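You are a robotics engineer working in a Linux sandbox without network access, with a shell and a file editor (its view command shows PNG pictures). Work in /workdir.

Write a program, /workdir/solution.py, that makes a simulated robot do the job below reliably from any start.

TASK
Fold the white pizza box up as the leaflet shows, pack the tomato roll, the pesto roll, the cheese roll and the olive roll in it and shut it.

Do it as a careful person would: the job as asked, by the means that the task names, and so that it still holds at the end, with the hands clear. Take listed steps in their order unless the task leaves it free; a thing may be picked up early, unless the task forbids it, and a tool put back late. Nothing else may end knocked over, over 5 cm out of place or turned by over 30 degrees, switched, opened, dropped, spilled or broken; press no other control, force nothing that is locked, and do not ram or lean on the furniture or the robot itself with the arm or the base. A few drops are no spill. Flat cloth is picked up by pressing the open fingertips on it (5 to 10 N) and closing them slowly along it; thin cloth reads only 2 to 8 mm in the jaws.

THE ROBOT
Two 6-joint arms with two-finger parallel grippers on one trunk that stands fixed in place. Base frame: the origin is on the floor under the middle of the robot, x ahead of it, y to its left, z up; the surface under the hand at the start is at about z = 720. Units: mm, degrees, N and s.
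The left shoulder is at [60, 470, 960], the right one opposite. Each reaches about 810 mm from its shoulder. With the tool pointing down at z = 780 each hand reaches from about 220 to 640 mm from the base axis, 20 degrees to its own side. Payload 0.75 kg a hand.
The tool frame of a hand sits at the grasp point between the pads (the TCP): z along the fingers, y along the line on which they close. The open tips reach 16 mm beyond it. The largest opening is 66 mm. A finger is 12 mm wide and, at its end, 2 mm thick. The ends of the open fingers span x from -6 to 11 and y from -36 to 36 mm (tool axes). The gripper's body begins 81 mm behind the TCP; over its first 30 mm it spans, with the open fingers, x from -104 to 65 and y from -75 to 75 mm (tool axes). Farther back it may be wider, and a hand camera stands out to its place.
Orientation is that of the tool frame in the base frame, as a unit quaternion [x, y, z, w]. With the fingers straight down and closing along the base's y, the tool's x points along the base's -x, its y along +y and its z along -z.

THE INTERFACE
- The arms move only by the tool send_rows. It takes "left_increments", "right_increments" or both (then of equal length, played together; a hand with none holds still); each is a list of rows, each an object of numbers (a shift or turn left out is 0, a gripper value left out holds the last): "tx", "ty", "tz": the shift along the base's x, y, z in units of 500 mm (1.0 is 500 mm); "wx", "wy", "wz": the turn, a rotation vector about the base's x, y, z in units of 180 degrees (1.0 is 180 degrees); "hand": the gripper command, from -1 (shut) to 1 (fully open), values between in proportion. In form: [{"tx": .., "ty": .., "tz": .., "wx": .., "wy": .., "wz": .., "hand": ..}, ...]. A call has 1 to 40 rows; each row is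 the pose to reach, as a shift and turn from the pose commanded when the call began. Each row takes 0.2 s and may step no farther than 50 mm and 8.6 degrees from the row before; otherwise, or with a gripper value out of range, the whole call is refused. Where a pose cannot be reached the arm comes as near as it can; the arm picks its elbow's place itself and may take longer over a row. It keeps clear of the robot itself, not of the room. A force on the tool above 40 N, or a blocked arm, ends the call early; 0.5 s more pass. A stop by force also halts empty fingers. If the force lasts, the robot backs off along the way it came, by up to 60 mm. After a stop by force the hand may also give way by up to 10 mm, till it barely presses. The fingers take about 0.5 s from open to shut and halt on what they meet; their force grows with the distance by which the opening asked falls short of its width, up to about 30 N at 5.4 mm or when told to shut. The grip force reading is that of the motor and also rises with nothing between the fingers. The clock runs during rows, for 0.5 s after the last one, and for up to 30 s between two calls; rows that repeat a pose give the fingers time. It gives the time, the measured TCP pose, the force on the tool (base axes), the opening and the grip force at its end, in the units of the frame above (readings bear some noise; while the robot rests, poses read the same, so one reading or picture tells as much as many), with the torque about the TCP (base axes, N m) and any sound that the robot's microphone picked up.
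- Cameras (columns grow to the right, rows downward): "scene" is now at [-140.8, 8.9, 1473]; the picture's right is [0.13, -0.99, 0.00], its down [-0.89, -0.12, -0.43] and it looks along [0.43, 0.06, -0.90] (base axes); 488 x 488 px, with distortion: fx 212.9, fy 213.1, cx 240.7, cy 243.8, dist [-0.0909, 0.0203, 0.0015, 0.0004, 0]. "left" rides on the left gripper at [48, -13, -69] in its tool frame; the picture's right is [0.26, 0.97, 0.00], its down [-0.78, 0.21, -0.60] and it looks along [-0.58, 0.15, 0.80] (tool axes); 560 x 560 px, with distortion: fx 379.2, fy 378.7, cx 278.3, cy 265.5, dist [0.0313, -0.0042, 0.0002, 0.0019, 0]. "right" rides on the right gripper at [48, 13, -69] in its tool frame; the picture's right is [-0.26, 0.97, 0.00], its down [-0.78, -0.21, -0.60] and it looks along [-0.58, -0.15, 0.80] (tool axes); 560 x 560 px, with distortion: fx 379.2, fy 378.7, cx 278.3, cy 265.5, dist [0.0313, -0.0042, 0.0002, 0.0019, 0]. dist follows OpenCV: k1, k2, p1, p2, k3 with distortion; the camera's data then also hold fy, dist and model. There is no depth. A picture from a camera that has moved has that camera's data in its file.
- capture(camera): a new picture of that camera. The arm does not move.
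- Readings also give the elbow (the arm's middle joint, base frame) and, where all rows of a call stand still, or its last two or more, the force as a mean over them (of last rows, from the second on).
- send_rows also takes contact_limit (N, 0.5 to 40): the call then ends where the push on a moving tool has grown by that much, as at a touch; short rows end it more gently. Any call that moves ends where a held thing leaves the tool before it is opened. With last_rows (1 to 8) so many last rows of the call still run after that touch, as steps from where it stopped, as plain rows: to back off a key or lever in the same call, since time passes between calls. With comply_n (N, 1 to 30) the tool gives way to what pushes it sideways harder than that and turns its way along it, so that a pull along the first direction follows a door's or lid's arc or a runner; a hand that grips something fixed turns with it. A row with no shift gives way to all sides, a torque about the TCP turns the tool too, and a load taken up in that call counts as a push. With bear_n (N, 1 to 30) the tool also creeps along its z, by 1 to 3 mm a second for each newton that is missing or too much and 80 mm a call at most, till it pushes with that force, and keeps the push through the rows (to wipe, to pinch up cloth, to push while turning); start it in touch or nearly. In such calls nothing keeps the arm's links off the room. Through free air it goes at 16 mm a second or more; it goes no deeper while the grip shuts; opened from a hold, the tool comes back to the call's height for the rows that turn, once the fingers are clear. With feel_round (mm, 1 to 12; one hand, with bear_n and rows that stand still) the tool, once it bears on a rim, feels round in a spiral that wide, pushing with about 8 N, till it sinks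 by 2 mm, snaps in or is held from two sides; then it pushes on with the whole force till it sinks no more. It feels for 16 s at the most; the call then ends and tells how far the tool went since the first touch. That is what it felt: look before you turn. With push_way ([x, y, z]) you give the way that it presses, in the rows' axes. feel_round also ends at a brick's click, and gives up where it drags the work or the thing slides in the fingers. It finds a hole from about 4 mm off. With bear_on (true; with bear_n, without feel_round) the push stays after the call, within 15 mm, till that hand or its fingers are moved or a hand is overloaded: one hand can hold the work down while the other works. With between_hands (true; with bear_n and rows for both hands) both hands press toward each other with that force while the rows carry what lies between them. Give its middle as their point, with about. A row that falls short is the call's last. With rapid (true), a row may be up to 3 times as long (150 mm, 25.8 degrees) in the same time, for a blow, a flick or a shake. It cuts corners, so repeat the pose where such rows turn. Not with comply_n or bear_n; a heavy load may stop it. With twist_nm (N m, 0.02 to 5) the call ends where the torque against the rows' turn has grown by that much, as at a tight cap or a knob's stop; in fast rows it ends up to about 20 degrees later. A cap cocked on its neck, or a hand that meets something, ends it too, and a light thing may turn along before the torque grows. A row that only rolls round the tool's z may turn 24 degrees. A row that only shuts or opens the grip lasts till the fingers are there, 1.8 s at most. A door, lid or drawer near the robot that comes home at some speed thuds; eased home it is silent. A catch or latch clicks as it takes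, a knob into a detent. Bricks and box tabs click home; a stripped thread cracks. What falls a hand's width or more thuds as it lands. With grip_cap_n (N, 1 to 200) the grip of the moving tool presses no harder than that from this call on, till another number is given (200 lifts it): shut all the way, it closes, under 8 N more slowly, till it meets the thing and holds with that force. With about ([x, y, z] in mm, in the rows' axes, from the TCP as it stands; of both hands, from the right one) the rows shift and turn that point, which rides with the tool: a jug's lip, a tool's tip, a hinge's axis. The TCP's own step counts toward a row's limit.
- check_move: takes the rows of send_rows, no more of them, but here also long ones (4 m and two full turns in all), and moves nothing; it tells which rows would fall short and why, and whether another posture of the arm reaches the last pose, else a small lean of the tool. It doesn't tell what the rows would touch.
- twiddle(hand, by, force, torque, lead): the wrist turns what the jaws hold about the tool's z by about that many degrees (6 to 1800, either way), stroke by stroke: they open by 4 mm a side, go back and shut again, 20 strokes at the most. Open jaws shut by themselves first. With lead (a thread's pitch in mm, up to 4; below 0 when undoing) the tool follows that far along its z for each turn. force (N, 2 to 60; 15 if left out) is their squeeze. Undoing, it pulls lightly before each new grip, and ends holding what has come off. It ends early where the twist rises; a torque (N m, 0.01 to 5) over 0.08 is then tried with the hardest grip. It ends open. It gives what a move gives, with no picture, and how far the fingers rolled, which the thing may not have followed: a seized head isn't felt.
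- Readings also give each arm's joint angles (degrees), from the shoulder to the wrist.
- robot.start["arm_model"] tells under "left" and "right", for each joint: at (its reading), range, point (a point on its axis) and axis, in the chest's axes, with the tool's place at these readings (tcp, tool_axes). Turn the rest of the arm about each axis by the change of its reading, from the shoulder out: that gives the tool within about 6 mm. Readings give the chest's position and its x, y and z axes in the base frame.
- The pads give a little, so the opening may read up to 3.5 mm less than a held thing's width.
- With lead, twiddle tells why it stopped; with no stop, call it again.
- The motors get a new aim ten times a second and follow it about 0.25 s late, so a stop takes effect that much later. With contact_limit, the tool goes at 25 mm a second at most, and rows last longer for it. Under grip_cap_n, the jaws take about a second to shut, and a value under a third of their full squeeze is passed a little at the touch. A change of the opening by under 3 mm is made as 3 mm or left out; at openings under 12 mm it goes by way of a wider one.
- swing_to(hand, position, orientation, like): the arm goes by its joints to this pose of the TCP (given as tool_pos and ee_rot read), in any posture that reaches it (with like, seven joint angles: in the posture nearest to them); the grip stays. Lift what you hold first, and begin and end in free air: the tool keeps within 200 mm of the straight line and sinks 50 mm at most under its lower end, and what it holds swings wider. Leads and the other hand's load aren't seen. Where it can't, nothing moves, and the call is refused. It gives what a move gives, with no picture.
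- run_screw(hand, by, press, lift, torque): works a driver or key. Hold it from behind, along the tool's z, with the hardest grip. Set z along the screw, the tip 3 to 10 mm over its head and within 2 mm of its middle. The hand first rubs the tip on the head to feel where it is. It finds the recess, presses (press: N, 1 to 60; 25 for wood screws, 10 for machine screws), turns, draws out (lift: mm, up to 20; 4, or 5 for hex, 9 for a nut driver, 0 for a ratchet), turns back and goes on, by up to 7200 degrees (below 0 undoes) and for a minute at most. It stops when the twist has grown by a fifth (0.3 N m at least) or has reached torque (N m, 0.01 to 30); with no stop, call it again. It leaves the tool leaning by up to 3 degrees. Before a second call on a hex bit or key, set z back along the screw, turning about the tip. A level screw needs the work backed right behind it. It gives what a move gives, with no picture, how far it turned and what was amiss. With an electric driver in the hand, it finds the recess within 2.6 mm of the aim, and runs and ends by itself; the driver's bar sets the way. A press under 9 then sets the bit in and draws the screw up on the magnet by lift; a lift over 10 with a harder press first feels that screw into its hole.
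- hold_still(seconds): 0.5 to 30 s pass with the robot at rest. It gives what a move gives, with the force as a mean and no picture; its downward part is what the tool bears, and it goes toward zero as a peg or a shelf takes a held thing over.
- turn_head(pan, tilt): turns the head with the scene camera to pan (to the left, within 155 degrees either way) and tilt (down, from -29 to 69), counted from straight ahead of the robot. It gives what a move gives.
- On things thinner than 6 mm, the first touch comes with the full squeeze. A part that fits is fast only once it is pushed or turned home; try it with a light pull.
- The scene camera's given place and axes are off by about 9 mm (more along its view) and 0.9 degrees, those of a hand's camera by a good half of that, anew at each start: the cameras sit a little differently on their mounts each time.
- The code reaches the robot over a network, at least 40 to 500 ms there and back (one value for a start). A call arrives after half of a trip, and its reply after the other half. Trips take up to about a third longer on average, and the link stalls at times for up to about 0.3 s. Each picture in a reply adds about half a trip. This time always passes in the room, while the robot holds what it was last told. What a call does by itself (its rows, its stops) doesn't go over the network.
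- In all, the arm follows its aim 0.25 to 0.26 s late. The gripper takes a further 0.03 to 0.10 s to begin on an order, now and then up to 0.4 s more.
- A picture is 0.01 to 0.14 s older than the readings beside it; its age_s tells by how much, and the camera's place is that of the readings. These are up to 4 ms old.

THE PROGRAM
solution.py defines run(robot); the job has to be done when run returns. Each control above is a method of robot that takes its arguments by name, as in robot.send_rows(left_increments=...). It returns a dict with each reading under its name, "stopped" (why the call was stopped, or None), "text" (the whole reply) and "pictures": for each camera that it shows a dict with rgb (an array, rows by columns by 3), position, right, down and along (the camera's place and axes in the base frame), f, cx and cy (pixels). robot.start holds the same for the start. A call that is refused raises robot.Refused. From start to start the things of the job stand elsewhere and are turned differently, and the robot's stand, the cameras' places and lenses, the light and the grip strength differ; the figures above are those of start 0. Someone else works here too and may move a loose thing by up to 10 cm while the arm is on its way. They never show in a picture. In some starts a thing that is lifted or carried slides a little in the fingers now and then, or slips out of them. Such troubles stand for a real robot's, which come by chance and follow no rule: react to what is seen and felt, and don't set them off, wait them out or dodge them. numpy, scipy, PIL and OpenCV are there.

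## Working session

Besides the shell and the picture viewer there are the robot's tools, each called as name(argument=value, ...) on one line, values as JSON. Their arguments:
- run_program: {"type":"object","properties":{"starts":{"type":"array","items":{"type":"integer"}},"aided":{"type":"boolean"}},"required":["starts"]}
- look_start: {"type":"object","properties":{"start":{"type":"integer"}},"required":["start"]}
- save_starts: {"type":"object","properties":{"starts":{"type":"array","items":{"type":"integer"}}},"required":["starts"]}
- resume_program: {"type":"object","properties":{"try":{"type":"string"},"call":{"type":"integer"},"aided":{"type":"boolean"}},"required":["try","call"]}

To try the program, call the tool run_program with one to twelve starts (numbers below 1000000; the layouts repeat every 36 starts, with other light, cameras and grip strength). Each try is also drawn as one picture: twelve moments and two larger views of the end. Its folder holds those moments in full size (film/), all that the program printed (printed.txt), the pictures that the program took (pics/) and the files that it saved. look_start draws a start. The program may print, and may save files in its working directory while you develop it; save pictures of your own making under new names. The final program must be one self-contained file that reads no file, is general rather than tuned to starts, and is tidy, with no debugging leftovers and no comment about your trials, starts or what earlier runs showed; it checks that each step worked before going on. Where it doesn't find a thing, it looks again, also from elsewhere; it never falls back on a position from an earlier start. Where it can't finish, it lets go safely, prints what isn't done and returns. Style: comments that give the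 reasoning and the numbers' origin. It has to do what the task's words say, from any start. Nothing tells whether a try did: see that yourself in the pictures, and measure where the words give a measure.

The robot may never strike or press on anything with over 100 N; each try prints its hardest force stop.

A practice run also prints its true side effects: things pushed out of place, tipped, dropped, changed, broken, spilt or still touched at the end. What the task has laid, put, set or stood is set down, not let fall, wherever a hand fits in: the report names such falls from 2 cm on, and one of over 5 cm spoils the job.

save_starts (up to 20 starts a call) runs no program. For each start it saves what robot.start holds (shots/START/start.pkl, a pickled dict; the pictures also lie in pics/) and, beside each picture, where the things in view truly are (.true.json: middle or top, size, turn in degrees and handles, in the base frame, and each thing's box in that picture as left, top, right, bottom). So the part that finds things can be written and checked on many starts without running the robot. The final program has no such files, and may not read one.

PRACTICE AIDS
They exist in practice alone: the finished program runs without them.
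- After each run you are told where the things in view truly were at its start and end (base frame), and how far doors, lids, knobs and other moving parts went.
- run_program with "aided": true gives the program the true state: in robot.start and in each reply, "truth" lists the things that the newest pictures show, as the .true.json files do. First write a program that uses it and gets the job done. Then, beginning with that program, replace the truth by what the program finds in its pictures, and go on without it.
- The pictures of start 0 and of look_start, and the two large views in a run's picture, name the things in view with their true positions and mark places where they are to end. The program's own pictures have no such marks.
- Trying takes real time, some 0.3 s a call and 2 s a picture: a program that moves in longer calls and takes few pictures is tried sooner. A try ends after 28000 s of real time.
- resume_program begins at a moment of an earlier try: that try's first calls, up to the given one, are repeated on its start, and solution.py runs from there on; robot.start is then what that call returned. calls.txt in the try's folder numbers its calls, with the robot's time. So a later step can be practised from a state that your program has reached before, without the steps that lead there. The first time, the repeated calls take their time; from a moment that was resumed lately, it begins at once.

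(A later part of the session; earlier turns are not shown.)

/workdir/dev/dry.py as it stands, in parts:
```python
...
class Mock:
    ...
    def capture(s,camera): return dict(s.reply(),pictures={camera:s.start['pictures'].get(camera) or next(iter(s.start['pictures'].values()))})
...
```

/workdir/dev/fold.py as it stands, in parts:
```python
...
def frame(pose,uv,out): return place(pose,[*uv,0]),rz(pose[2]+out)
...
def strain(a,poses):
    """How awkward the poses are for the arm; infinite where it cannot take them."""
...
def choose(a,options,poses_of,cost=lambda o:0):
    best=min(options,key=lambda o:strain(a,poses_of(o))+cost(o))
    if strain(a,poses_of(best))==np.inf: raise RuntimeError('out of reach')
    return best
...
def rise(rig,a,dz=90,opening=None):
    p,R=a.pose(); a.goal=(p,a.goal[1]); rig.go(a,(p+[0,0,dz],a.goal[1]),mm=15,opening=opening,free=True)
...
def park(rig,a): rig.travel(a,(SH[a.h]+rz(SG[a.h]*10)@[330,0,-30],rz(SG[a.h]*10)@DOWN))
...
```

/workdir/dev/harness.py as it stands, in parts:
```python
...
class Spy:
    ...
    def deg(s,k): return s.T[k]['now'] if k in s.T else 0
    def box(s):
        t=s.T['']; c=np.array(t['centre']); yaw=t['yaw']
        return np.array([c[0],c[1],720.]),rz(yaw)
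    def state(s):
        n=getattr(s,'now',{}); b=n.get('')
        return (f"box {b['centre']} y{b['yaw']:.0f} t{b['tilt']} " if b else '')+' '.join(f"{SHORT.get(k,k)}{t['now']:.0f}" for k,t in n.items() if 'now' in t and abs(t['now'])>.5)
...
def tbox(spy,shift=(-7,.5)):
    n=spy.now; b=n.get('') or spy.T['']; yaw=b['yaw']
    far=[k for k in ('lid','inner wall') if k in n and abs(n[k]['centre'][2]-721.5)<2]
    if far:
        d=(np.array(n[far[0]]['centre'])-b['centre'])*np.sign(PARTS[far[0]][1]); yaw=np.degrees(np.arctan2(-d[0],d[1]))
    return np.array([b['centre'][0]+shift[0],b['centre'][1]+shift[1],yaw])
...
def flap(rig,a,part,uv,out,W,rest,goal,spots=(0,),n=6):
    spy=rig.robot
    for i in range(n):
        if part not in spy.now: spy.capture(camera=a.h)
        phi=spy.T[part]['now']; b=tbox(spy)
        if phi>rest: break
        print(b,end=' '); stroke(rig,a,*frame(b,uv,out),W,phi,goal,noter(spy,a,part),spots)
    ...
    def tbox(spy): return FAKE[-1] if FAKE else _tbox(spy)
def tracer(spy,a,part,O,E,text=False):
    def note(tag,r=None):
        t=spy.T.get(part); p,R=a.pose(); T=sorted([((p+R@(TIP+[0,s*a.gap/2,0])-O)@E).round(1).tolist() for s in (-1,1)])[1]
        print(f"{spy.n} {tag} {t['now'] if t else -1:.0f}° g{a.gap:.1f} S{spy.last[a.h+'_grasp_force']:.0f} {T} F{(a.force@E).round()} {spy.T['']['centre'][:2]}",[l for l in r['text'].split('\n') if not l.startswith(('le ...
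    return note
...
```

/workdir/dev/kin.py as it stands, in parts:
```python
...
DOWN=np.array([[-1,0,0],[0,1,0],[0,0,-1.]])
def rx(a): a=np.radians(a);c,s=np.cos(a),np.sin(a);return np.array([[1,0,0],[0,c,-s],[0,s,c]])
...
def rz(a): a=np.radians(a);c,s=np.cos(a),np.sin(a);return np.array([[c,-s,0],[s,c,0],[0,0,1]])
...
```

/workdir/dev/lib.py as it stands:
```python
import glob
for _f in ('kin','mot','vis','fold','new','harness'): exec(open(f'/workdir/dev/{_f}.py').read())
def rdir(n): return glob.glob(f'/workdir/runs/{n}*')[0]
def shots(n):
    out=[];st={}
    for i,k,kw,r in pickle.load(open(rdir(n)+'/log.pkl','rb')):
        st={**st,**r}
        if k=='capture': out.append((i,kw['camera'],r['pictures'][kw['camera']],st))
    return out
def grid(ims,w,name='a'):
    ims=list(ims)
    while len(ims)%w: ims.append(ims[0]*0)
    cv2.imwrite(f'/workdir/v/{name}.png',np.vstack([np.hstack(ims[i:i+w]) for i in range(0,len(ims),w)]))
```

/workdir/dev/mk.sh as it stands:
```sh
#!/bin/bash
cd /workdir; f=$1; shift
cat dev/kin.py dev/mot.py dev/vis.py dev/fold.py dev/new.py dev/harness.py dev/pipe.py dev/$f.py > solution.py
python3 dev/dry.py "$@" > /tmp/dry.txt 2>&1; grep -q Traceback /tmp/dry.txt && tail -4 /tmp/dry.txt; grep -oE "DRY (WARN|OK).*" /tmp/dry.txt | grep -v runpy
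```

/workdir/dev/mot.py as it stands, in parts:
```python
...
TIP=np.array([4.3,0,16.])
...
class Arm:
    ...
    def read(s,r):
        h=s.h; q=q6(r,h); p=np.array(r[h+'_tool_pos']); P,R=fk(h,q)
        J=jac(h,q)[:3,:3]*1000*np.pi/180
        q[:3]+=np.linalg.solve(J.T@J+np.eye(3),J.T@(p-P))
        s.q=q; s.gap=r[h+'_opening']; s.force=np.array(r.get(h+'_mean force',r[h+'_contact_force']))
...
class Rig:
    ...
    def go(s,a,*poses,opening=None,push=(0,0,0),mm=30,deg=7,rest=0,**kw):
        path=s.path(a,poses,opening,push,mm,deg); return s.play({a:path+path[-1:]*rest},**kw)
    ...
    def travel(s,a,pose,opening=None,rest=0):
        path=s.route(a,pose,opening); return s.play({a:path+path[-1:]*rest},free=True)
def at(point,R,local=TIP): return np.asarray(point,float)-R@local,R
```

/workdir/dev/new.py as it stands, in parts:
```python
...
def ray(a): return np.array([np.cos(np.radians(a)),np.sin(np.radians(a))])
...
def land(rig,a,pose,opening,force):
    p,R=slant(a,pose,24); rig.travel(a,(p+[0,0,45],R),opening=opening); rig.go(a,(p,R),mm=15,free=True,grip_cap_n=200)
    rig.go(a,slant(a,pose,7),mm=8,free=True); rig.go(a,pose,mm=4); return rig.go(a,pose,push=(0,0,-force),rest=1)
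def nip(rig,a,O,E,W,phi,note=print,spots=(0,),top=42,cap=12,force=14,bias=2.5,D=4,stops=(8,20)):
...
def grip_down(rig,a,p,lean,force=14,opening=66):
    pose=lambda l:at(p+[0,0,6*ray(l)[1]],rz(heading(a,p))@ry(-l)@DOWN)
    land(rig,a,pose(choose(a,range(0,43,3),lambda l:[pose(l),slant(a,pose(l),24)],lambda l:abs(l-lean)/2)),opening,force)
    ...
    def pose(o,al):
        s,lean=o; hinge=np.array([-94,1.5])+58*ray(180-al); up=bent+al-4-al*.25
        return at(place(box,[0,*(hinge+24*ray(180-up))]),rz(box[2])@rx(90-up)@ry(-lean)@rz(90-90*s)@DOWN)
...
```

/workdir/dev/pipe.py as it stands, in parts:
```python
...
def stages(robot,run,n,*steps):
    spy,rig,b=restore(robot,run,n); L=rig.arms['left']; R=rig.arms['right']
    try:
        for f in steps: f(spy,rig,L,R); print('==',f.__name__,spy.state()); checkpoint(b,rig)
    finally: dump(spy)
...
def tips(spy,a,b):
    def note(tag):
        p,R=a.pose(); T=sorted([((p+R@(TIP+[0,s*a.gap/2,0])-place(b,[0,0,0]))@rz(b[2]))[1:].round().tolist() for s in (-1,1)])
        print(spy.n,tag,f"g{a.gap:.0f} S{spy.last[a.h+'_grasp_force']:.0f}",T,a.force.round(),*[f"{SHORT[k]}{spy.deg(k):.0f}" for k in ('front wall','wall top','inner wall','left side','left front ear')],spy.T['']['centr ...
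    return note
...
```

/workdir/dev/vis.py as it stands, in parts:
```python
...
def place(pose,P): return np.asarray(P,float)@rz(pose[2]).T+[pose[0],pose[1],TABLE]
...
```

View /workdir/v/a.png

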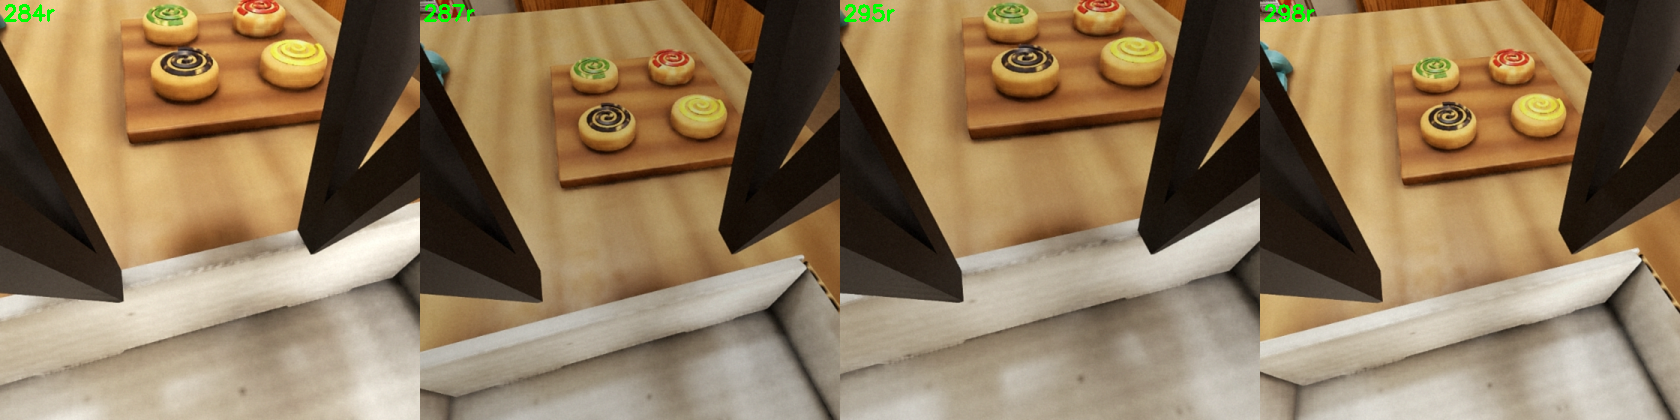

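```bash
cd /workdir && cat > /tmp/t.py <<'E'
exec(open('/workdir/dev/lib.py').read())
S=shots('051'); ims=[]
for i,c,p,st in S[:2]:
    im=cv2.rotate(p['rgb'][:,:,::-1],cv2.ROTATE_180) if p['down'][2]>0 else p['rgb'][:,:,::-1]
    ims.append(cv2.resize(im[330:560],None,fx=2.6,fy=2.6,interpolation=cv2.INTER_CUBIC))
grid(ims,1)
E
python3 /tmp/t.py
```

```text
(no output)
```

View /workdir/v/a.png

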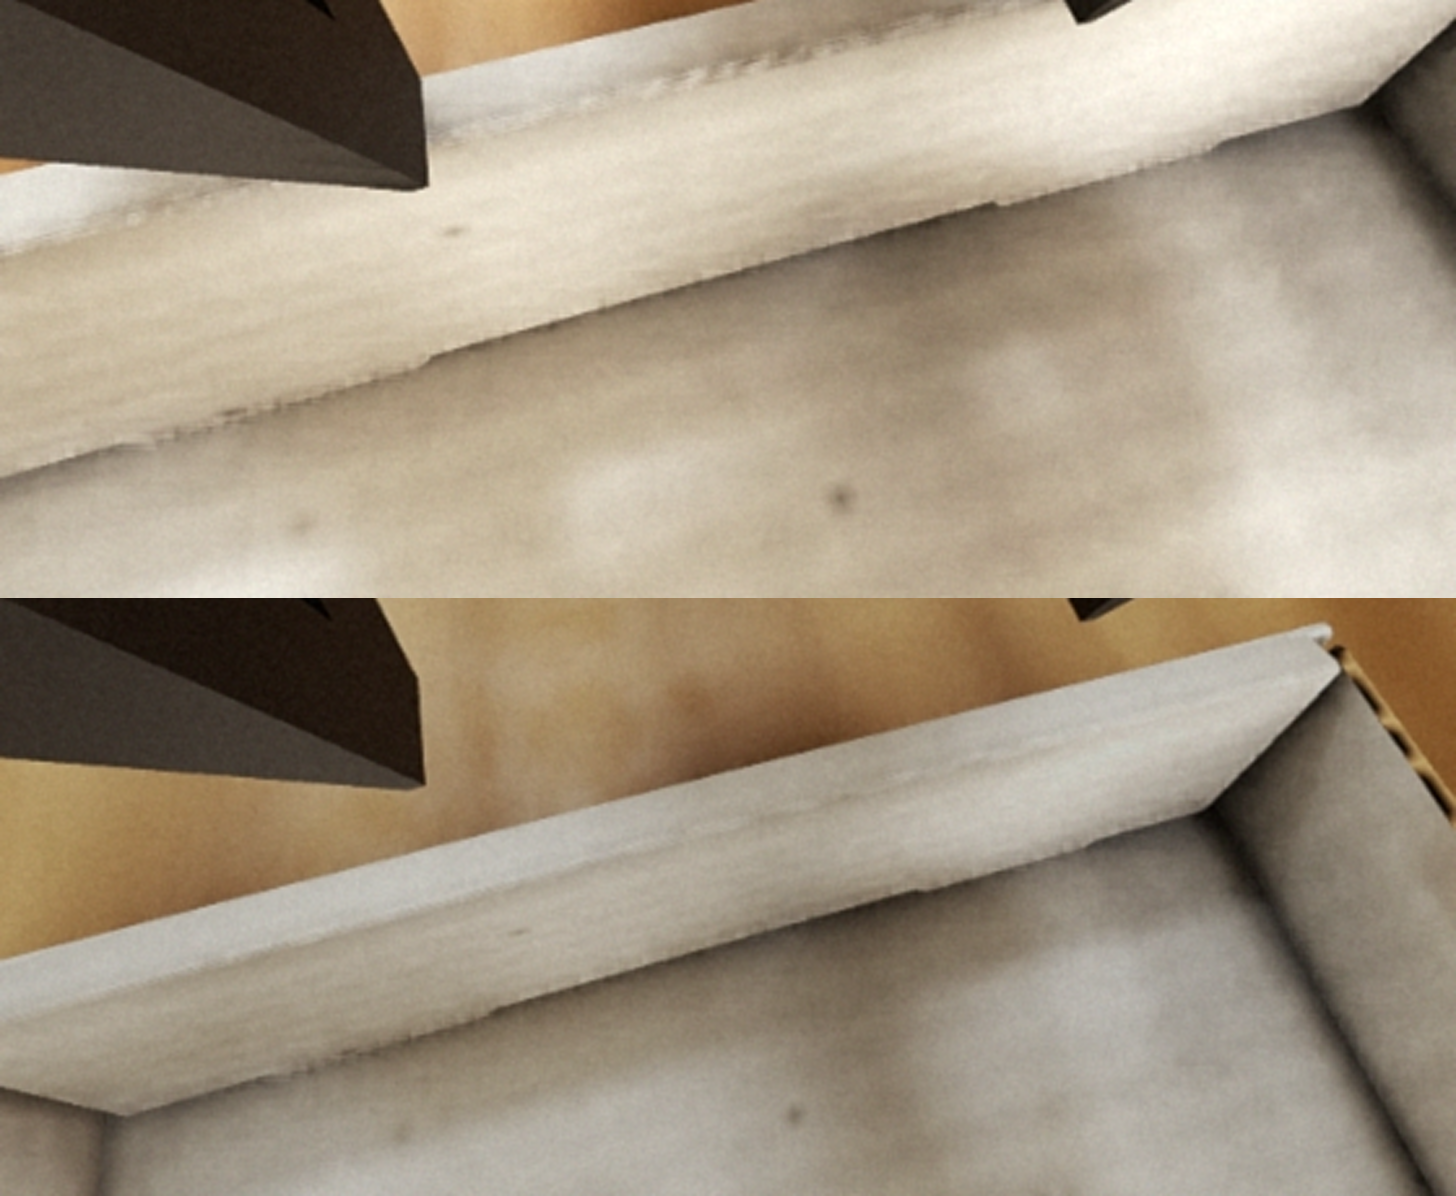

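```bash
cd /workdir && cat >> dev/pipe.py <<'E'
def st_ease(spy,rig,L,R):
    b=tbox(spy); t=tips(spy,R,b)
    def note(tag): t(tag); print('    ',spy.deg('front wall'),spy.deg('wall top'),spy.deg('inner wall'))
    for cap in (10,6,4,2.5,1.5): rig.go(R,R.goal,grip_cap_n=cap,rest=5); note(f'cap{cap}')
    p,M=R.goal
    for cap in (200,5):
        rig.go(R,(p,M),grip_cap_n=cap,rest=3); c=p+M@TIP
        for lean in (-3,-6,0): rig.go(R,at(c,rx(lean)@M),push=(0,0,-4),rest=2); note(f'cap{cap} lean{lean}')
    rig.go(R,R.goal,opening=18,rest=3,grip_cap_n=200); note('open'); rise(rig,R,70); note('up'); spy.capture(camera='right')
E
cat > dev/e23.py <<'E'
def run(robot): stages(robot,'049',263,st_ease)
E
dev/mk.sh e23 049 263
```

```text
DRY OK 16 calls 24 s
```

resume_program(try="049_start35", call=263, aided=true)

```text
start 35: the program ran to its end; ended at 640 s after 16 calls; force stops 0; side effects: pizza box is still touched; picture: runs/052_start35/film.png
truly, at the start (base frame, mm): white pizza box middle [417.0, 109.0, 721.0], turned 4.0 degrees; tomato roll middle [300.0, -289.0, 742.0], turned 177.0 degrees; white pizza box inside top [417.0, 111.0, 723.0], turned 4.0 degrees; pesto roll middle [390.0, -294.0, 742.0], turned -103.0 degrees; cheese roll middle [306.0, -193.0, 742.0], turned -23.0 degrees; olive roll middle [396.0, -198.0, 742.0], turned 57.0 degrees; white pizza box left side middle [293.0, 100.0, 721.0], turned to 0.0 degrees (shut 90.0, open 0.0); white pizza box left front ear middle [302.0, -19.0, 721.0], turned to -0.0 degrees (shut 90.0, open 0.0); white pizza box front wall middle [426.0, -10.0, 721.0], turned to -0.0 degrees (shut 90.0, open 0.0); white pizza box wall top middle [428.0, -39.0, 721.0], turned to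 -0.0 degrees (shut 90.0, open 0.0); white pizza box inner wall middle [430.0, -67.0, 721.0], turned to -0.0 degrees (shut 90.0, open 0.0); white pizza box left back ear middle [284.0, 219.0, 721.0], turned to 0.0 degrees (shut 90.0, open 0.0); white pizza box back wall middle [409.0, 229.0, 721.0], turned to -0.0 degrees (shut 90.0, open 0.0); serving board middle [348.0, -243.0, 726.0], turned 177.0 degrees; white pizza box right side middle [542.0, 119.0, 721.0], turned to 0.0 degrees (shut 90.0, open 0.0); white pizza box right front ear middle [550.0, -1.0, 721.0], turned to -0.0 degrees (shut 90.0, open 0.0)
truly, at the end (base frame, mm): white pizza box middle [426.0, 75.0, 721.0], turned 0.0 degrees; tomato roll middle [300.0, -289.0, 742.0], turned 177.0 degrees; white pizza box inside top [426.0, 77.0, 723.0], turned 0.0 degrees; pesto roll middle [390.0, -294.0, 742.0], turned -103.0 degrees; cheese roll middle [306.0, -193.0, 742.0], turned -23.0 degrees; olive roll middle [396.0, -198.0, 742.0], turned 57.0 degrees; white pizza box wall top middle [426.0, -16.0, 773.0], turned to 79.5 degrees (shut 90.0, open 0.0); white pizza box back wall middle [426.0, 195.0, 721.0], turned to 0.0 degrees (shut 90.0, open 0.0); white pizza box inner wall middle [426.0, -12.0, 749.0], turned to 99.6 degrees (shut 90.0, open 0.0); white pizza box front wall middle [426.0, -19.0, 747.0], turned to 89.5 degrees (shut 90.0, open 0.0); white pizza box left back ear middle [355.0, 167.0, 748.0], turned to 88.1 degrees (shut 90.0, open 0.0); white pizza box right front ear middle [496.0, -16.0, 748.0], turned to 89.6 degrees (shut 90.0, open 0.0); white pizza box left side middle [326.0, 76.0, 747.0], turned to 88.7 degrees (shut 90.0, open 0.0); white pizza box right side middle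 [526.0, 75.0, 747.0], turned to 88.7 degrees (shut 90.0, open 0.0); white pizza box lid middle [426.0, 310.0, 721.0], turned to -0.0 degrees (shut 90.0, open 0.0); white pizza box left lid wing middle [312.0, 313.0, 722.0], turned to 0.1 degrees (shut 90.0, open 0.0)
truly, parts that move: white pizza box left side turns from 90 (shut) to 0 (open) degrees: 0 at the start, 0 to 89.7 on the way, 88.7 at the end; white pizza box left front ear turns from 90 (shut) to 0 (open) degrees: -0 at the start, -0 to -0 on the way, -0 at the end; white pizza box front wall turns from 90 (shut) to 0 (open) degrees: -0 at the start, -0 to 90.5 on the way, 89.5 at the end; white pizza box wall top turns from 90 (shut) to 0 (open) degrees: -0 at the start, -0 to 79.5 on the way, 79.5 at the end; white pizza box inner wall turns from 90 (shut) to 0 (open) degrees: -0 at the start, -0 to 109.3 on the way, 99.6 at the end; white pizza box left back ear turns from 90 (shut) to 0 (open) degrees: 0 at the start, 0 to 88.1 on the way, 88.1 at the end; white pizza box back wall turns from 90 (shut) to 0 (open) degrees: -0 at the start, -0 to 0.2 on the way, 0 at the end; white pizza box right side turns from 90 (shut) to 0 (open) degrees: 0 at the start, 0 to 89.9 on the way, 88.7 at the end
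264 cap10 g9 S12 [[-96.0, 3.0], [-87.0, 3.0]] [16. 26. -4.] FW90 WT71 IW109 LS90 LFE0 76.0
     89.9 70.9 109.2
265 cap6 g9 S7 [[-96.0, 3.0], [-87.0, 3.0]] [18. 27. -4.] FW90 WT71 IW109 LS90 LFE0 76.0
     89.9 71.2 108.9
266 cap4 g9 S5 [[-96.0, 3.0], [-87.0, 3.0]] [ 7. 12. -3.] FW90 WT72 IW109 LS90 LFE0 76.0
     89.9 71.5 108.6
267 cap2.5 g9 S2 [[-96.0, 3.0], [-87.0, 3.0]] [ 2.  5. -3.] FW90 WT73 IW107 LS90 LFE0 76.0
     89.9 72.9 107.3
268 cap1.5 g9 S2 [[-96.0, 3.0], [-87.0, 3.0]] [ 2.  4. -2.] FW90 WT73 IW107 LS90 LFE0 76.0
     89.8 73.3 106.9
270 cap200 lean-3 g9 S22 [[-96.0, 3.0], [-88.0, 2.0]] [-15. -25.   9.] FW90 WT77 IW104 LS90 LFE0 76.0
     90.4 76.6 103.7
271 cap200 lean-6 g9 S22 [[-97.0, 3.0], [-88.0, 2.0]] [-16. -27.  11.] FW90 WT77 IW103 LS90 LFE0 76.0
     90.5 77.4 103.0
272 cap200 lean0 g8 S22 [[-97.0, 3.0], [-88.0, 3.0]] [17. 26. -7.] FW90 WT77 IW103 LS90 LFE0 76.0
     89.7 77.1 103.2
274 cap5 lean-3 g9 S6 [[-97.0, 3.0], [-88.0, 3.0]] [-17. -26.  11.] FW90 WT79 IW102 LS90 LFE0 76.0
     90.0 78.9 101.5
275 cap5 lean-6 g10 S5 [[-97.0, 4.0], [-87.0, 3.0]] [-17. -28.  11.] FW90 WT79 IW101 LS89 LFE0 76.0
     90.5 78.9 101.4
276 cap5 lean0 g9 S3 [[-97.0, 3.0], [-88.0, 3.0]] [16. 25. -6.] FW90 WT80 IW101 LS89 LFE0 76.0
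     89.6 79.5 100.9
277 open g18 S0 [[-102.0, 3.0], [-84.0, 3.0]] [ 1.  2. -8.] FW90 WT80 IW100 LS89 LFE0 75.0
     89.5 79.5 99.6
278 up g18 S0 [[-103.0, 72.0], [-85.0, 72.0]] [-2. -2. -9.] FW90 WT80 IW100 LS89 LFE0 75.0
     89.5 79.5 99.6
== st_ease box [426.0, 75.0, 721.0] y0 t0 WT80 IW100 FW90 LBE88 RFE90 LS89 RS89
checkpoint 279
```

```bash
cd /workdir && cat >> dev/new.py <<'E'
def lid_frame(box,bw,lid):
    """Origin on the lid's crease; y along the lid, z out of its inner face."""
    return place(box,[0,*(np.array([94,1.5])+51*ray(180-(180-bw))*[1,1])]),rz(box[2])@rx(bw+lid)
def lid_point(bw,lid,s,flap=0,d=0):
    """(v,z) of a point on the outer face of the lid, or d along its flap."""
    D=lambda t:np.array([np.cos(np.radians(t)),np.sin(np.radians(t))]); t=bw+lid+(flap if d else 0)
    return np.array([94,1.5])+51*D(bw)+s*D(bw+lid)+d*D(t)+1.5*D(t-90)
def lift_lid(rig,a,box,bent,note=print):
    edge=lid_point(0,0,178,bent,41.5); under=min(edge[1]-3,9)
    W=[(None,edge+[12,-under],40),('under',edge+[-5,-under],40)]
    for bw,k,d in ((4,1,38),(10,1,38),(18,1,38),(28,.8,38),(38,.5,38),(48,.2,34),(58,0,26),(68,0,14),(78,0,1),(86,0,1),(92,0,1)):
        W.append((f'b{bw}' if bw in(10,38,68,92) else None,lid_point(bw,min(bw,8),178,bent+2,d)-[0,under*k],np.interp(bw,[10,50],[40,55])))
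    def poses(s): return [at(place(box,[0,*I]),rz(box[2])@rx(-lean)@rz(90-90*s)@DOWN) for _,I,lean in W]
    P=poses(choose(a,(1,-1),poses)); rig.travel(a,(P[0][0]+[0,0,70],P[0][1]),opening=0); rig.go(a,P[0],mm=15,free=True,grip_cap_n=200); todo=[]
    for w,p in zip(W[1:],P[1:]):
        todo.append(p)
        if w[0]: rig.go(a,*todo,mm=12 if w[0]!='under' else 5); todo=[]; note(w[0])
    rig.robot.hold_still(seconds=6); p,R=a.goal
    rig.go(a,(p+rz(box[2])@[0,60,10],R),(p+rz(box[2])@[0,130,5],R),(p+rz(box[2])@[0,170,5],R),mm=15); note('done')
E
cat >> dev/pipe.py <<'E'
def lidnote(spy,a):
    def note(tag): print(spy.n,tag,f"g{a.gap:.0f}",(a.pose()[0]-a.goal[0]).round(),spy.state()[4:].replace('.0',''))
    return note
def st_seat(spy,rig,L,R):
    b=tbox(spy); note=tips(spy,R,b)
    P=min((at(place(b,[0,-87,55]),rz(b[2]+k)@DOWN) for k in (90,-90)),key=lambda P:strain(R,[P]))
    land(rig,R,P,60,4); note('touch')
    for f in (10,18): rig.go(R,(P[0]-[0,0,2],P[1]),push=(0,0,-f),rest=2); note(f'press{f}')
    rise(rig,R,50); note('free'); rise(rig,L,70); park(rig,R)
def st_flapnip(spy,rig,L,R):
    part='lid flap'
    for i in range(4):
        O,E=frame(tbox(spy),(0,323),90); phi=spy.deg(part)
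        if phi>11: break
        tr=tracer(spy,L,part,O,E); nip(rig,L,O,E,41.5,phi,lambda t:t in ('close','t36','done') and tr(t),(0,-15),force=13,stops=(20,),top=36,D=3.5)
    grip_down(rig,R,place(tbox(spy),[0,-10,3]),35,10)
def st_lift(spy,rig,L,R): lift_lid(rig,L,tbox(spy),spy.deg('lid flap'),lidnote(spy,L)); spy.capture(camera='left'); spy.capture(camera='right'); spy.capture(camera='scene')
E
cat > dev/e23.py <<'E'
def run(robot): stages(robot,'052',279,st_seat,st_flapnip,st_lift)
E
dev/mk.sh e23 052 279
```

```text
DRY OK 75 calls 114 s
```

```bash
cd /workdir; ls; wc -l dev/*.py; cat dev/mk.sh; cat dev/e23.py; cat dev/harness.py
```

```text
dev
pics
runs
shots
solution.py
start0
tab.py
v
   18 dev/a1.py
   10 dev/a10.py
   13 dev/a11.py
   23 dev/a12.py
    8 dev/a13.py
   17 dev/a2.py
    7 dev/a3.py
   13 dev/a4.py
   27 dev/a5.py
   32 dev/a6.py
    4 dev/a7.py
   12 dev/a8.py
   14 dev/a9.py
   14 dev/cam.py
    8 dev/crop.py
   42 dev/dry.py
   25 dev/e10.py
   24 dev/e11.py
    6 dev/e12.py
    6 dev/e13.py
   19 dev/e14.py
    8 dev/e15.py
   14 dev/e16.py
    8 dev/e17.py
   16 dev/e18.py
   15 dev/e19.py
   34 dev/e2.py
   13 dev/e20.py
   11 dev/e21.py
   12 dev/e22.py
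    1 dev/e23.py
   25 dev/e3.py
    8 dev/e4.py
   24 dev/e5.py
   17 dev/e6.py
   19 dev/e7.py
   27 dev/e8.py
   23 dev/e9.py
   68 dev/fit0.py
   61 dev/fit1.py
  100 dev/fold.py
   70 dev/harness.py
   52 dev/kin.py
   14 dev/lay.py
   13 dev/lib.py
   14 dev/mont.py
  101 dev/mot.py
  147 dev/new.py
   85 dev/pipe.py
   26 dev/replay.py
   12 dev/tr.py
  111 dev/vis.py
 1491 total
#!/bin/bash
cd /workdir; f=$1; shift
cat dev/kin.py dev/mot.py dev/vis.py dev/fold.py dev/new.py dev/harness.py dev/pipe.py dev/$f.py > solution.py
python3 dev/dry.py "$@" > /tmp/dry.txt 2>&1; grep -q Traceback /tmp/dry.txt && tail -4 /tmp/dry.txt; grep -oE "DRY (WARN|OK).*" /tmp/dry.txt | grep -v runpy
def run(robot): stages(robot,'052',279,st_seat,st_flapnip,st_lift)
import pickle,os,sys
np.set_printoptions(precision=1,suppress=True,linewidth=200)
SHORT={'left side':'LS','right side':'RS','left front ear':'LFE','right front ear':'RFE','left back ear':'LBE','right back ear':'RBE','front wall':'FW','wall top':'WT','inner wall':'IW','back wall':'BW','lid':'LID','left lid wing':'LW','right lid wing':'RW','lid flap':'LF'}
class Spy:
    def __init__(s,robot,n=0):
        s.r=robot; s.start=robot.start; s.Refused=robot.Refused; s.n=n; s.log=[]; s.T={}; s.note(robot.start)
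    def note(s,r):
        s.last=r
        if 'truth' in r:
            t=r['truth']; t=t['things'] if isinstance(t,dict) else t
            s.now={x['name'].replace('white pizza box','').strip():x for x in t}; s.T.update(s.now)
    def __getattr__(s,k):
        f=getattr(s.r,k)
        def g(**kw):
            r=f(**kw); s.n+=1; s.note(r); s.log.append((s.n,k,kw if k!='send_rows' else None,r))
            snd=[l for l in r['text'].split('\n') if any(w in l.lower() for w in ('sound','click','thud','heard'))]
            if snd: print('  ',s.n,snd)
            return r
        return g
    def deg(s,k): return s.T[k]['now'] if k in s.T else 0
    def box(s):
        t=s.T['']; c=np.array(t['centre']); yaw=t['yaw']
        return np.array([c[0],c[1],720.]),rz(yaw)
    def state(s):
        n=getattr(s,'now',{}); b=n.get('')
        return (f"box {b['centre']} y{b['yaw']:.0f} t{b['tilt']} " if b else '')+' '.join(f"{SHORT.get(k,k)}{t['now']:.0f}" for k,t in n.items() if 'now' in t and abs(t['now'])>.5)
def show(rig,a,tag=''):
    p,R=a.pose(); print(rig.robot.n,tag,'err',p-a.goal[0],'F',a.force,'gap',a.gap,'|',rig.robot.state())
def checkpoint(obj,rig):
    r=rig.robot; pickle.dump(({h:{k:v for k,v in a.__dict__.items() if k!='other'} for h,a in rig.arms.items()},obj),open(f"ck_{r.n}.pkl","wb")); print("checkpoint",r.n)
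def dump(spy): pickle.dump(spy.log,open('log.pkl','wb'))
def restore(robot,run,n):
    import glob
    spy=Spy(robot,n); A,obj=pickle.load(open(glob.glob(f'/workdir/runs/{run}*')[0]+f'/ck_{n}.pkl','rb'))
    rig=Rig.__new__(Rig); rig.robot=spy; rig.arms={}
    for h in A: rig.arms[h]=Arm.__new__(Arm); rig.arms[h].__dict__=A[h]
    [a.fresh() for a in rig.arms.values() if not hasattr(a,'doubt')]; rig.pair(); return spy,rig,obj
PARTS={'':(0,0),'lid':(0,234),'back wall':(0,119.5),'front wall':(0,-119.5),'inner wall':(0,-176.7)}
def tbox(spy,shift=(-7,.5)):
    n=spy.now; b=n.get('') or spy.T['']; yaw=b['yaw']
    far=[k for k in ('lid','inner wall') if k in n and abs(n[k]['centre'][2]-721.5)<2]
    if far:
        d=(np.array(n[far[0]]['centre'])-b['centre'])*np.sign(PARTS[far[0]][1]); yaw=np.degrees(np.arctan2(-d[0],d[1]))
    return np.array([b['centre'][0]+shift[0],b['centre'][1]+shift[1],yaw])
def noter(spy,a,part):
    def note(tag):
        t=spy.T.get(part); print(f"{spy.n}{tag}[g{a.gap:.0f} {t['now'] if t else -1:.0f}°]",end='\n' if tag in ('back','done') else ' ')
    return note
def flap(rig,a,part,uv,out,W,rest,goal,spots=(0,),n=6):
    spy=rig.robot
    for i in range(n):
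        if part not in spy.now: spy.capture(camera=a.h)
        phi=spy.T[part]['now']; b=tbox(spy)
        if phi>rest: break
        print(b,end=' '); stroke(rig,a,*frame(b,uv,out),W,phi,goal,noter(spy,a,part),spots)
def teller(spy,a,*keys):
    def note(tag): print(spy.n,tag,'g',a.gap,'e',a.pose()[0]-a.goal[0],spy.state()[4:].replace('.0','') if not keys else ' '.join(w for w in spy.state().split()[4:] if w.rstrip('-0123456789') in keys))
    return note
if os.getcwd()=='/tmp/dry':
    _shift,_tbox,FAKE=shift,tbox,[]
    def shift(rig,a,box,new,*k): _shift(rig,a,box,new,*k); FAKE.append(new)
    def tbox(spy): return FAKE[-1] if FAKE else _tbox(spy)
def tracer(spy,a,part,O,E,text=False):
    def note(tag,r=None):
        t=spy.T.get(part); p,R=a.pose(); T=sorted([((p+R@(TIP+[0,s*a.gap/2,0])-O)@E).round(1).tolist() for s in (-1,1)])[1]
        print(f"{spy.n} {tag} {t['now'] if t else -1:.0f}° g{a.gap:.1f} S{spy.last[a.h+'_grasp_force']:.0f} {T} F{(a.force@E).round()} {spy.T['']['centre'][:2]}",[l for l in r['text'].split('\n') if not l.startswith(('left','right','chest','head','clock','stops'))] if r and text else '')
    return note
if os.getcwd()=='/tmp/dry':
    _drag=drag
    def drag(rig,a,box,new,*k): _drag(rig,a,box,new,*k); FAKE.append(new)
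```

```bash
cd /workdir; cat dev/kin.py dev/mot.py
```

```text
import numpy as np
from scipy.spatial.transform import Rotation as Rot
DOWN=np.array([[-1,0,0],[0,1,0],[0,0,-1.]])
def rx(a): a=np.radians(a);c,s=np.cos(a),np.sin(a);return np.array([[1,0,0],[0,c,-s],[0,s,c]])
def ry(a): a=np.radians(a);c,s=np.cos(a),np.sin(a);return np.array([[c,0,s],[0,1,0],[-s,0,c]])
def rz(a): a=np.radians(a);c,s=np.cos(a),np.sin(a);return np.array([[c,-s,0],[s,c,0],[0,0,1]])
UP,OFF,FORE,HAND=305.94,11.31,300.,200.
SH={'left':np.array([60,470,960.]),'right':np.array([60,-470,960.])}
SG={'left':-1,'right':1}
def q6(r,h):
    q=r[h+'_joint angles']; return np.array([q[0],q[1],q[3],q[4],q[5],q[6]])
def frames(h,q):
    s=SG[h]
    R1=rz(s*q[0]); R2=R1@ry(q[1]); e=SH[h]+R1@ry(q[1]+OFF)@[0,0,UP]
    R3=R2@ry(q[2]); w=e+R3@[0,0,FORE]
    R4=R3@rz(s*q[3]); R5=R4@ry(q[4]); R6=R5@rz(s*q[5])
    p=w+R6@[0,0,HAND]
    axes=np.array([[0,0,s],R1[:,1],R1[:,1],s*R3[:,2],R4[:,1],s*R5[:,2]])
    pts=np.array([SH[h],SH[h],e,w,w,w])
    return p,R6,axes,pts
def fk(h,q): return frames(h,q)[:2]
def ik(h,p,R,near=None):
    s=SG[h]; w=np.asarray(p)-R[:,2]*HAND-SH[h]
    a=np.degrees(np.arctan2(w[1],w[0])); r=np.hypot(w[0],w[1]); d=np.hypot(r,w[2])
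    c=(d*d-UP*UP-FORE*FORE)/(2*UP*FORE)
    if abs(c)>1: return None
    b=np.arccos(c); t=np.degrees(np.arctan2(r,w[2])-np.arctan2(FORE*np.sin(b),UP+FORE*c))
    q2=t-OFF; q3=np.degrees(b)+OFF
    M=(rz(a)@ry(q2+q3)).T@R
    sols=[]
    for f in (1,-1):
        q5=f*np.degrees(np.arccos(np.clip(M[2,2],-1,1)))
        q4=np.degrees(np.arctan2(f*M[1,2],f*M[0,2])); q7=np.degrees(np.arctan2(f*M[2,1],-f*M[2,0]))
        sols.append(np.array([s*a,q2,q3,s*q4,q5,s*q7]))
    if near is None: return sols[0]
    for x in sols:
        x[[3,5]]=near[[3,5]]+(x[[3,5]]-near[[3,5]]+180)%360-180
    return min(sols,key=lambda x:np.abs(x-near).sum())
def grav(h,q):
    p,R,ax,pts=frames(h,q);e,w=pts[2],pts[3]
    ms=[(.95,SH[h]+.68*(e-SH[h]),2),(.4,e+.35*(w-e),3),(.35,e+.8*(w-e),4),(.1,w+R[:,2]*45,5),(.65,w+R[:,2]*115-R[:,0]*8,6)]
    return np.array([sum(np.dot(np.cross((c-pts[j])/1000,[0,0,-9.81*m]),ax[j]) for m,c,k in ms if k>j) for j in range(6)])
def jac(h,q):
    p,R,ax,pts=frames(h,q)
    return np.vstack([np.cross(ax,(p-pts)/1000).T,ax.T])
BALLS=np.array([(0,55,-96,25),(0,-55,-96,25),(0,20,-96,30),(0,-20,-96,30),(-80,0,-100,28),(-45,0,-115,28),(45,0,-80,25),(4,30,0,10),(4,-30,0,10),(4,38,-35,20),(4,-38,-35,20),(4,42,-65,25),(4,-42,-65,25),(0,0,-140,40),(0,0,-200,38)],float)
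def balls(h,q):
    p,R,_,pts=frames(h,q); fore=pts[3]+np.outer([.2,.4,.6,.8,1],pts[2]-pts[3])
    return np.vstack([p+BALLS[:,:3]@R.T,fore]),np.r_[BALLS[:,3],[35]*5]
def clearance(ql,qr):
    (a,ra),(b,rb)=balls('left',ql),balls('right',qr)
    return (np.linalg.norm(a[:,None]-b,axis=2)-ra[:,None]-rb).min()
import re
SAG=np.array([0,.187,.131,.93,.69,0]); FR0=np.array([.2,.56,.42,.12,.2,.15]); FR1=np.array([0,.08,.026,0,0,0])
GIVE=np.array([.3,.22,.25,1.5,1.5,1.5])
STIFF=np.array([.25,.187,.131,.93,.69,1.])
TIP=np.array([4.3,0,16.])
def unit(v): v=np.asarray(v,float); return v/np.linalg.norm(v)
def turn(w): return Rot.from_rotvec(np.asarray(w,float),degrees=True).as_matrix()
def rotvec(R): return Rot.from_matrix(R).as_rotvec(degrees=True)
class Arm:
    def __init__(s,h,r):
        s.h=h; s.off=np.zeros(6); s.read(r); s.lead=np.zeros(6); s.trim=np.zeros(6)
        s.cmd=fk(h,s.q-SAG*grav(h,s.q)); s.aim=s.q.copy(); s.open=66.; s.goal=s.pose(); s.push=np.zeros(3); s.fresh()
    def fresh(s): s.drag=np.ones(6); s.doubt=np.diag(np.r_[[6]*3,[.8]*3,[.25]*6]**2)
    def read(s,r):
        h=s.h; q=q6(r,h); p=np.array(r[h+'_tool_pos']); P,R=fk(h,q)
        J=jac(h,q)[:3,:3]*1000*np.pi/180
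        q[:3]+=np.linalg.solve(J.T@J+np.eye(3),J.T@(p-P))
        s.q=q; s.gap=r[h+'_opening']; s.force=np.array(r.get(h+'_mean force',r[h+'_contact_force']))
    def pose(s): return fk(s.h,s.q+s.off)
    def command(s,p,R,push):
        q=ik(s.h,p,R,s.aim+s.off)
        if q is None: raise RuntimeError(f'out of reach {s.h} {p}')
        q=q-s.off; G=grav(s.h,q)
        s.lead=np.clip(s.lead+(q-s.aim)/.06,-1,1); s.aim=q
        if push[2]<-5: s.lead[1]=1
        return fk(s.h,q-SAG*G+s.lead*s.drag*(FR0+FR1*abs(G))+GIVE*(jac(s.h,q)[:3].T@push))
    def learn(s,before):
        G=grav(s.h,s.q); J=jac(s.h,s.q); J[:3]*=np.radians(1000); J[3:]=s.cmd[1].T@J[3:]; rub=s.lead*(FR0+FR1*abs(G)); qc=ik(s.h,*s.cmd,s.q)
        if qc is None or abs(s.q[4])<12: return
        use=(abs(s.lead)>.99)&((s.q-before)*s.lead>.7); H=np.c_[np.linalg.inv(J),-np.diag(rub)][use]; miss=(s.q-qc-SAG*G+rub*s.drag)[use]
        S=H@s.doubt@H.T+np.diag(np.array([.2,.2,.2,.5,.35,.5])[use]**2)
        if not use.any() or miss@np.linalg.solve(S,miss)>40: return
        K=s.doubt@H.T@np.linalg.inv(S); x=K@miss; s.doubt=s.doubt-K@H@s.doubt+np.diag(np.r_[[.15]*3,[.02]*3,[.005]*6]**2)
        s.cmd=(s.cmd[0]+x[:3],s.cmd[1]@turn(x[3:6])); s.drag=s.drag+x[6:]
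    def halt(s):
        s.cmd=fk(s.h,s.q-SAG*grav(s.h,s.q)); s.aim=s.q.copy(); s.goal=s.pose(); s.lead*=0
        s.doubt[:6]=0; s.doubt[:,:6]=0; s.doubt[:6,:6]=np.diag(np.r_[[6]*3,[.8]*3]**2)
def line(a,b,mm,deg):
    w=rotvec(b[1]@a[1].T); d=b[0]-a[0]; n=int(np.ceil(max(np.linalg.norm(d)/mm,np.linalg.norm(w)/deg,1e-6)))
    return [(a[0]+d*i/n,turn(w*i/n)@a[1]) for i in range(1,n+1)]
class Rig:
    def __init__(s,robot):
        s.robot=robot; s.arms={h:Arm(h,robot.start) for h in SH}; s.pair()
    def pair(s): l,r=s.arms['left'],s.arms['right']; l.other=r; r.other=l
    def send(s,paths,**kw):
        """Returns the last reply and how many points of the paths were reached."""
        C={a:[a.command(p,R,f)+(o,) for p,R,o,f in path] for a,path in paths.items()}
        rows={a:[] for a in C}; prev={a:a.cmd for a in C}; point=[]
        for i in range(len(next(iter(C.values())))):
            k=int(max(max(np.linalg.norm(C[a][i][0]-prev[a][0])/48,np.linalg.norm(rotvec(C[a][i][1]@prev[a][1].T))/8.3) for a in C))+1; point+=[i]*k
            for a in C:
                p,R,o=C[a][i]; w=rotvec(R@prev[a][1].T)
                rows[a]+=[(prev[a][0]+(p-prev[a][0])*j/k,turn(w*j/k)@prev[a][1],o) for j in range(1,k+1)]; prev[a]=(p,R)
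        i=0
        while i<len(point):
            m=min(40,len(point)-i)
            while any(np.linalg.norm(rotvec(r[1]@a.cmd[1].T))>170 for a in C for r in rows[a][i:i+m]): m-=1
            args={a.h+'_increments':[dict(zip(('tx','ty','tz','wx','wy','wz','hand'),map(float,[*((p-a.cmd[0])/500),*(rotvec(R@a.cmd[1].T)/180),np.clip(o/33-1,-1,1)]))) for p,R,o in rows[a][i:i+m]] for a in C}
            r=s.robot.send_rows(**args,**kw)
            for a in C: a.cmd=rows[a][i+m-1][:2]
            for a in s.arms.values(): a.read(r)
            if r['stopped'] or 'approached as far' in r['text']:
                print('STOPPED',(r['stopped'] or [l for l in r['text'].split('\n') if 'approached' in l][0])[:75])
                for a in (s.arms.values() if r['stopped'] else C): a.halt()
                row=re.search(r'row (\d+)',r['stopped'] or '')
                return r,point[i+min(m,int(row[1]) if row else m)-1]
            i+=m
        return r,None
    def play(s,paths,free=False,**kw):
        """paths: {arm: [(p,R,opening,push)]}"""
        n=max(map(len,paths.values())); paths={a:p+p[-1:]*(n-len(p)) for a,p in paths.items()}; before={a:a.q.copy() for a in paths}
        holding={a:a.goal+(a.open,a.push) for a in s.arms.values() if a not in paths and a.push.any()}
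        for _ in range(12):
            for a,path in paths.items(): a.goal=path[-1][:2]; a.open,a.push=path[-1][2:]
            r,i=s.send(paths,**kw)
            if i is None: break
            free=False
            if 'held thing left' not in (r['stopped'] or ''):
                for a in paths: a.push=np.zeros(3)
                if holding: s.play({a:[w,w] for a,w in holding.items()})
                break
            paths={a:p[i:] for a,p in paths.items()}; n=len(next(iter(paths.values()))); paths.update({a:[w]*n for a,w in holding.items()})
        if free:
            for a in paths: a.learn(before[a])
        return r
    def path(s,a,poses,opening=None,push=(0,0,0),mm=30,deg=7):
        o=a.open if opening is None else opening; out=[]; last=a.goal
        for P in poses: out+=[(p,R,o,np.array(push,float)) for p,R in line(last,P,mm,deg)]; last=P
        return out
    def go(s,a,*poses,opening=None,push=(0,0,0),mm=30,deg=7,rest=0,**kw):
        path=s.path(a,poses,opening,push,mm,deg); return s.play({a:path+path[-1:]*rest},**kw)
    def route(s,a,pose,opening=None):
        q0=a.aim+a.off; q1=ik(a.h,*pose)
        if q1 is None: raise RuntimeError(f'out of reach {a.h} {pose[0]}')
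        T=[fk(a.h,q0+(q1-q0)*t) for t in np.linspace(0,1,21)]
        cost=np.r_[0,np.cumsum([max(np.linalg.norm(b[0]-c[0])/38,np.linalg.norm(rotvec(b[1]@c[1].T))/7.5,1e-6) for b,c in zip(T[:-1],T[1:])])]
        t=np.interp(np.linspace(0,cost[-1],int(cost[-1])+2)[1:],cost,np.linspace(0,1,21))
        return [fk(a.h,q0+(q1-q0)*k)+(a.open if opening is None else opening,np.zeros(3)) for k in t]
    def travel(s,a,pose,opening=None,rest=0):
        path=s.route(a,pose,opening); return s.play({a:path+path[-1:]*rest},free=True)
def at(point,R,local=TIP): return np.asarray(point,float)-R@local,R
```

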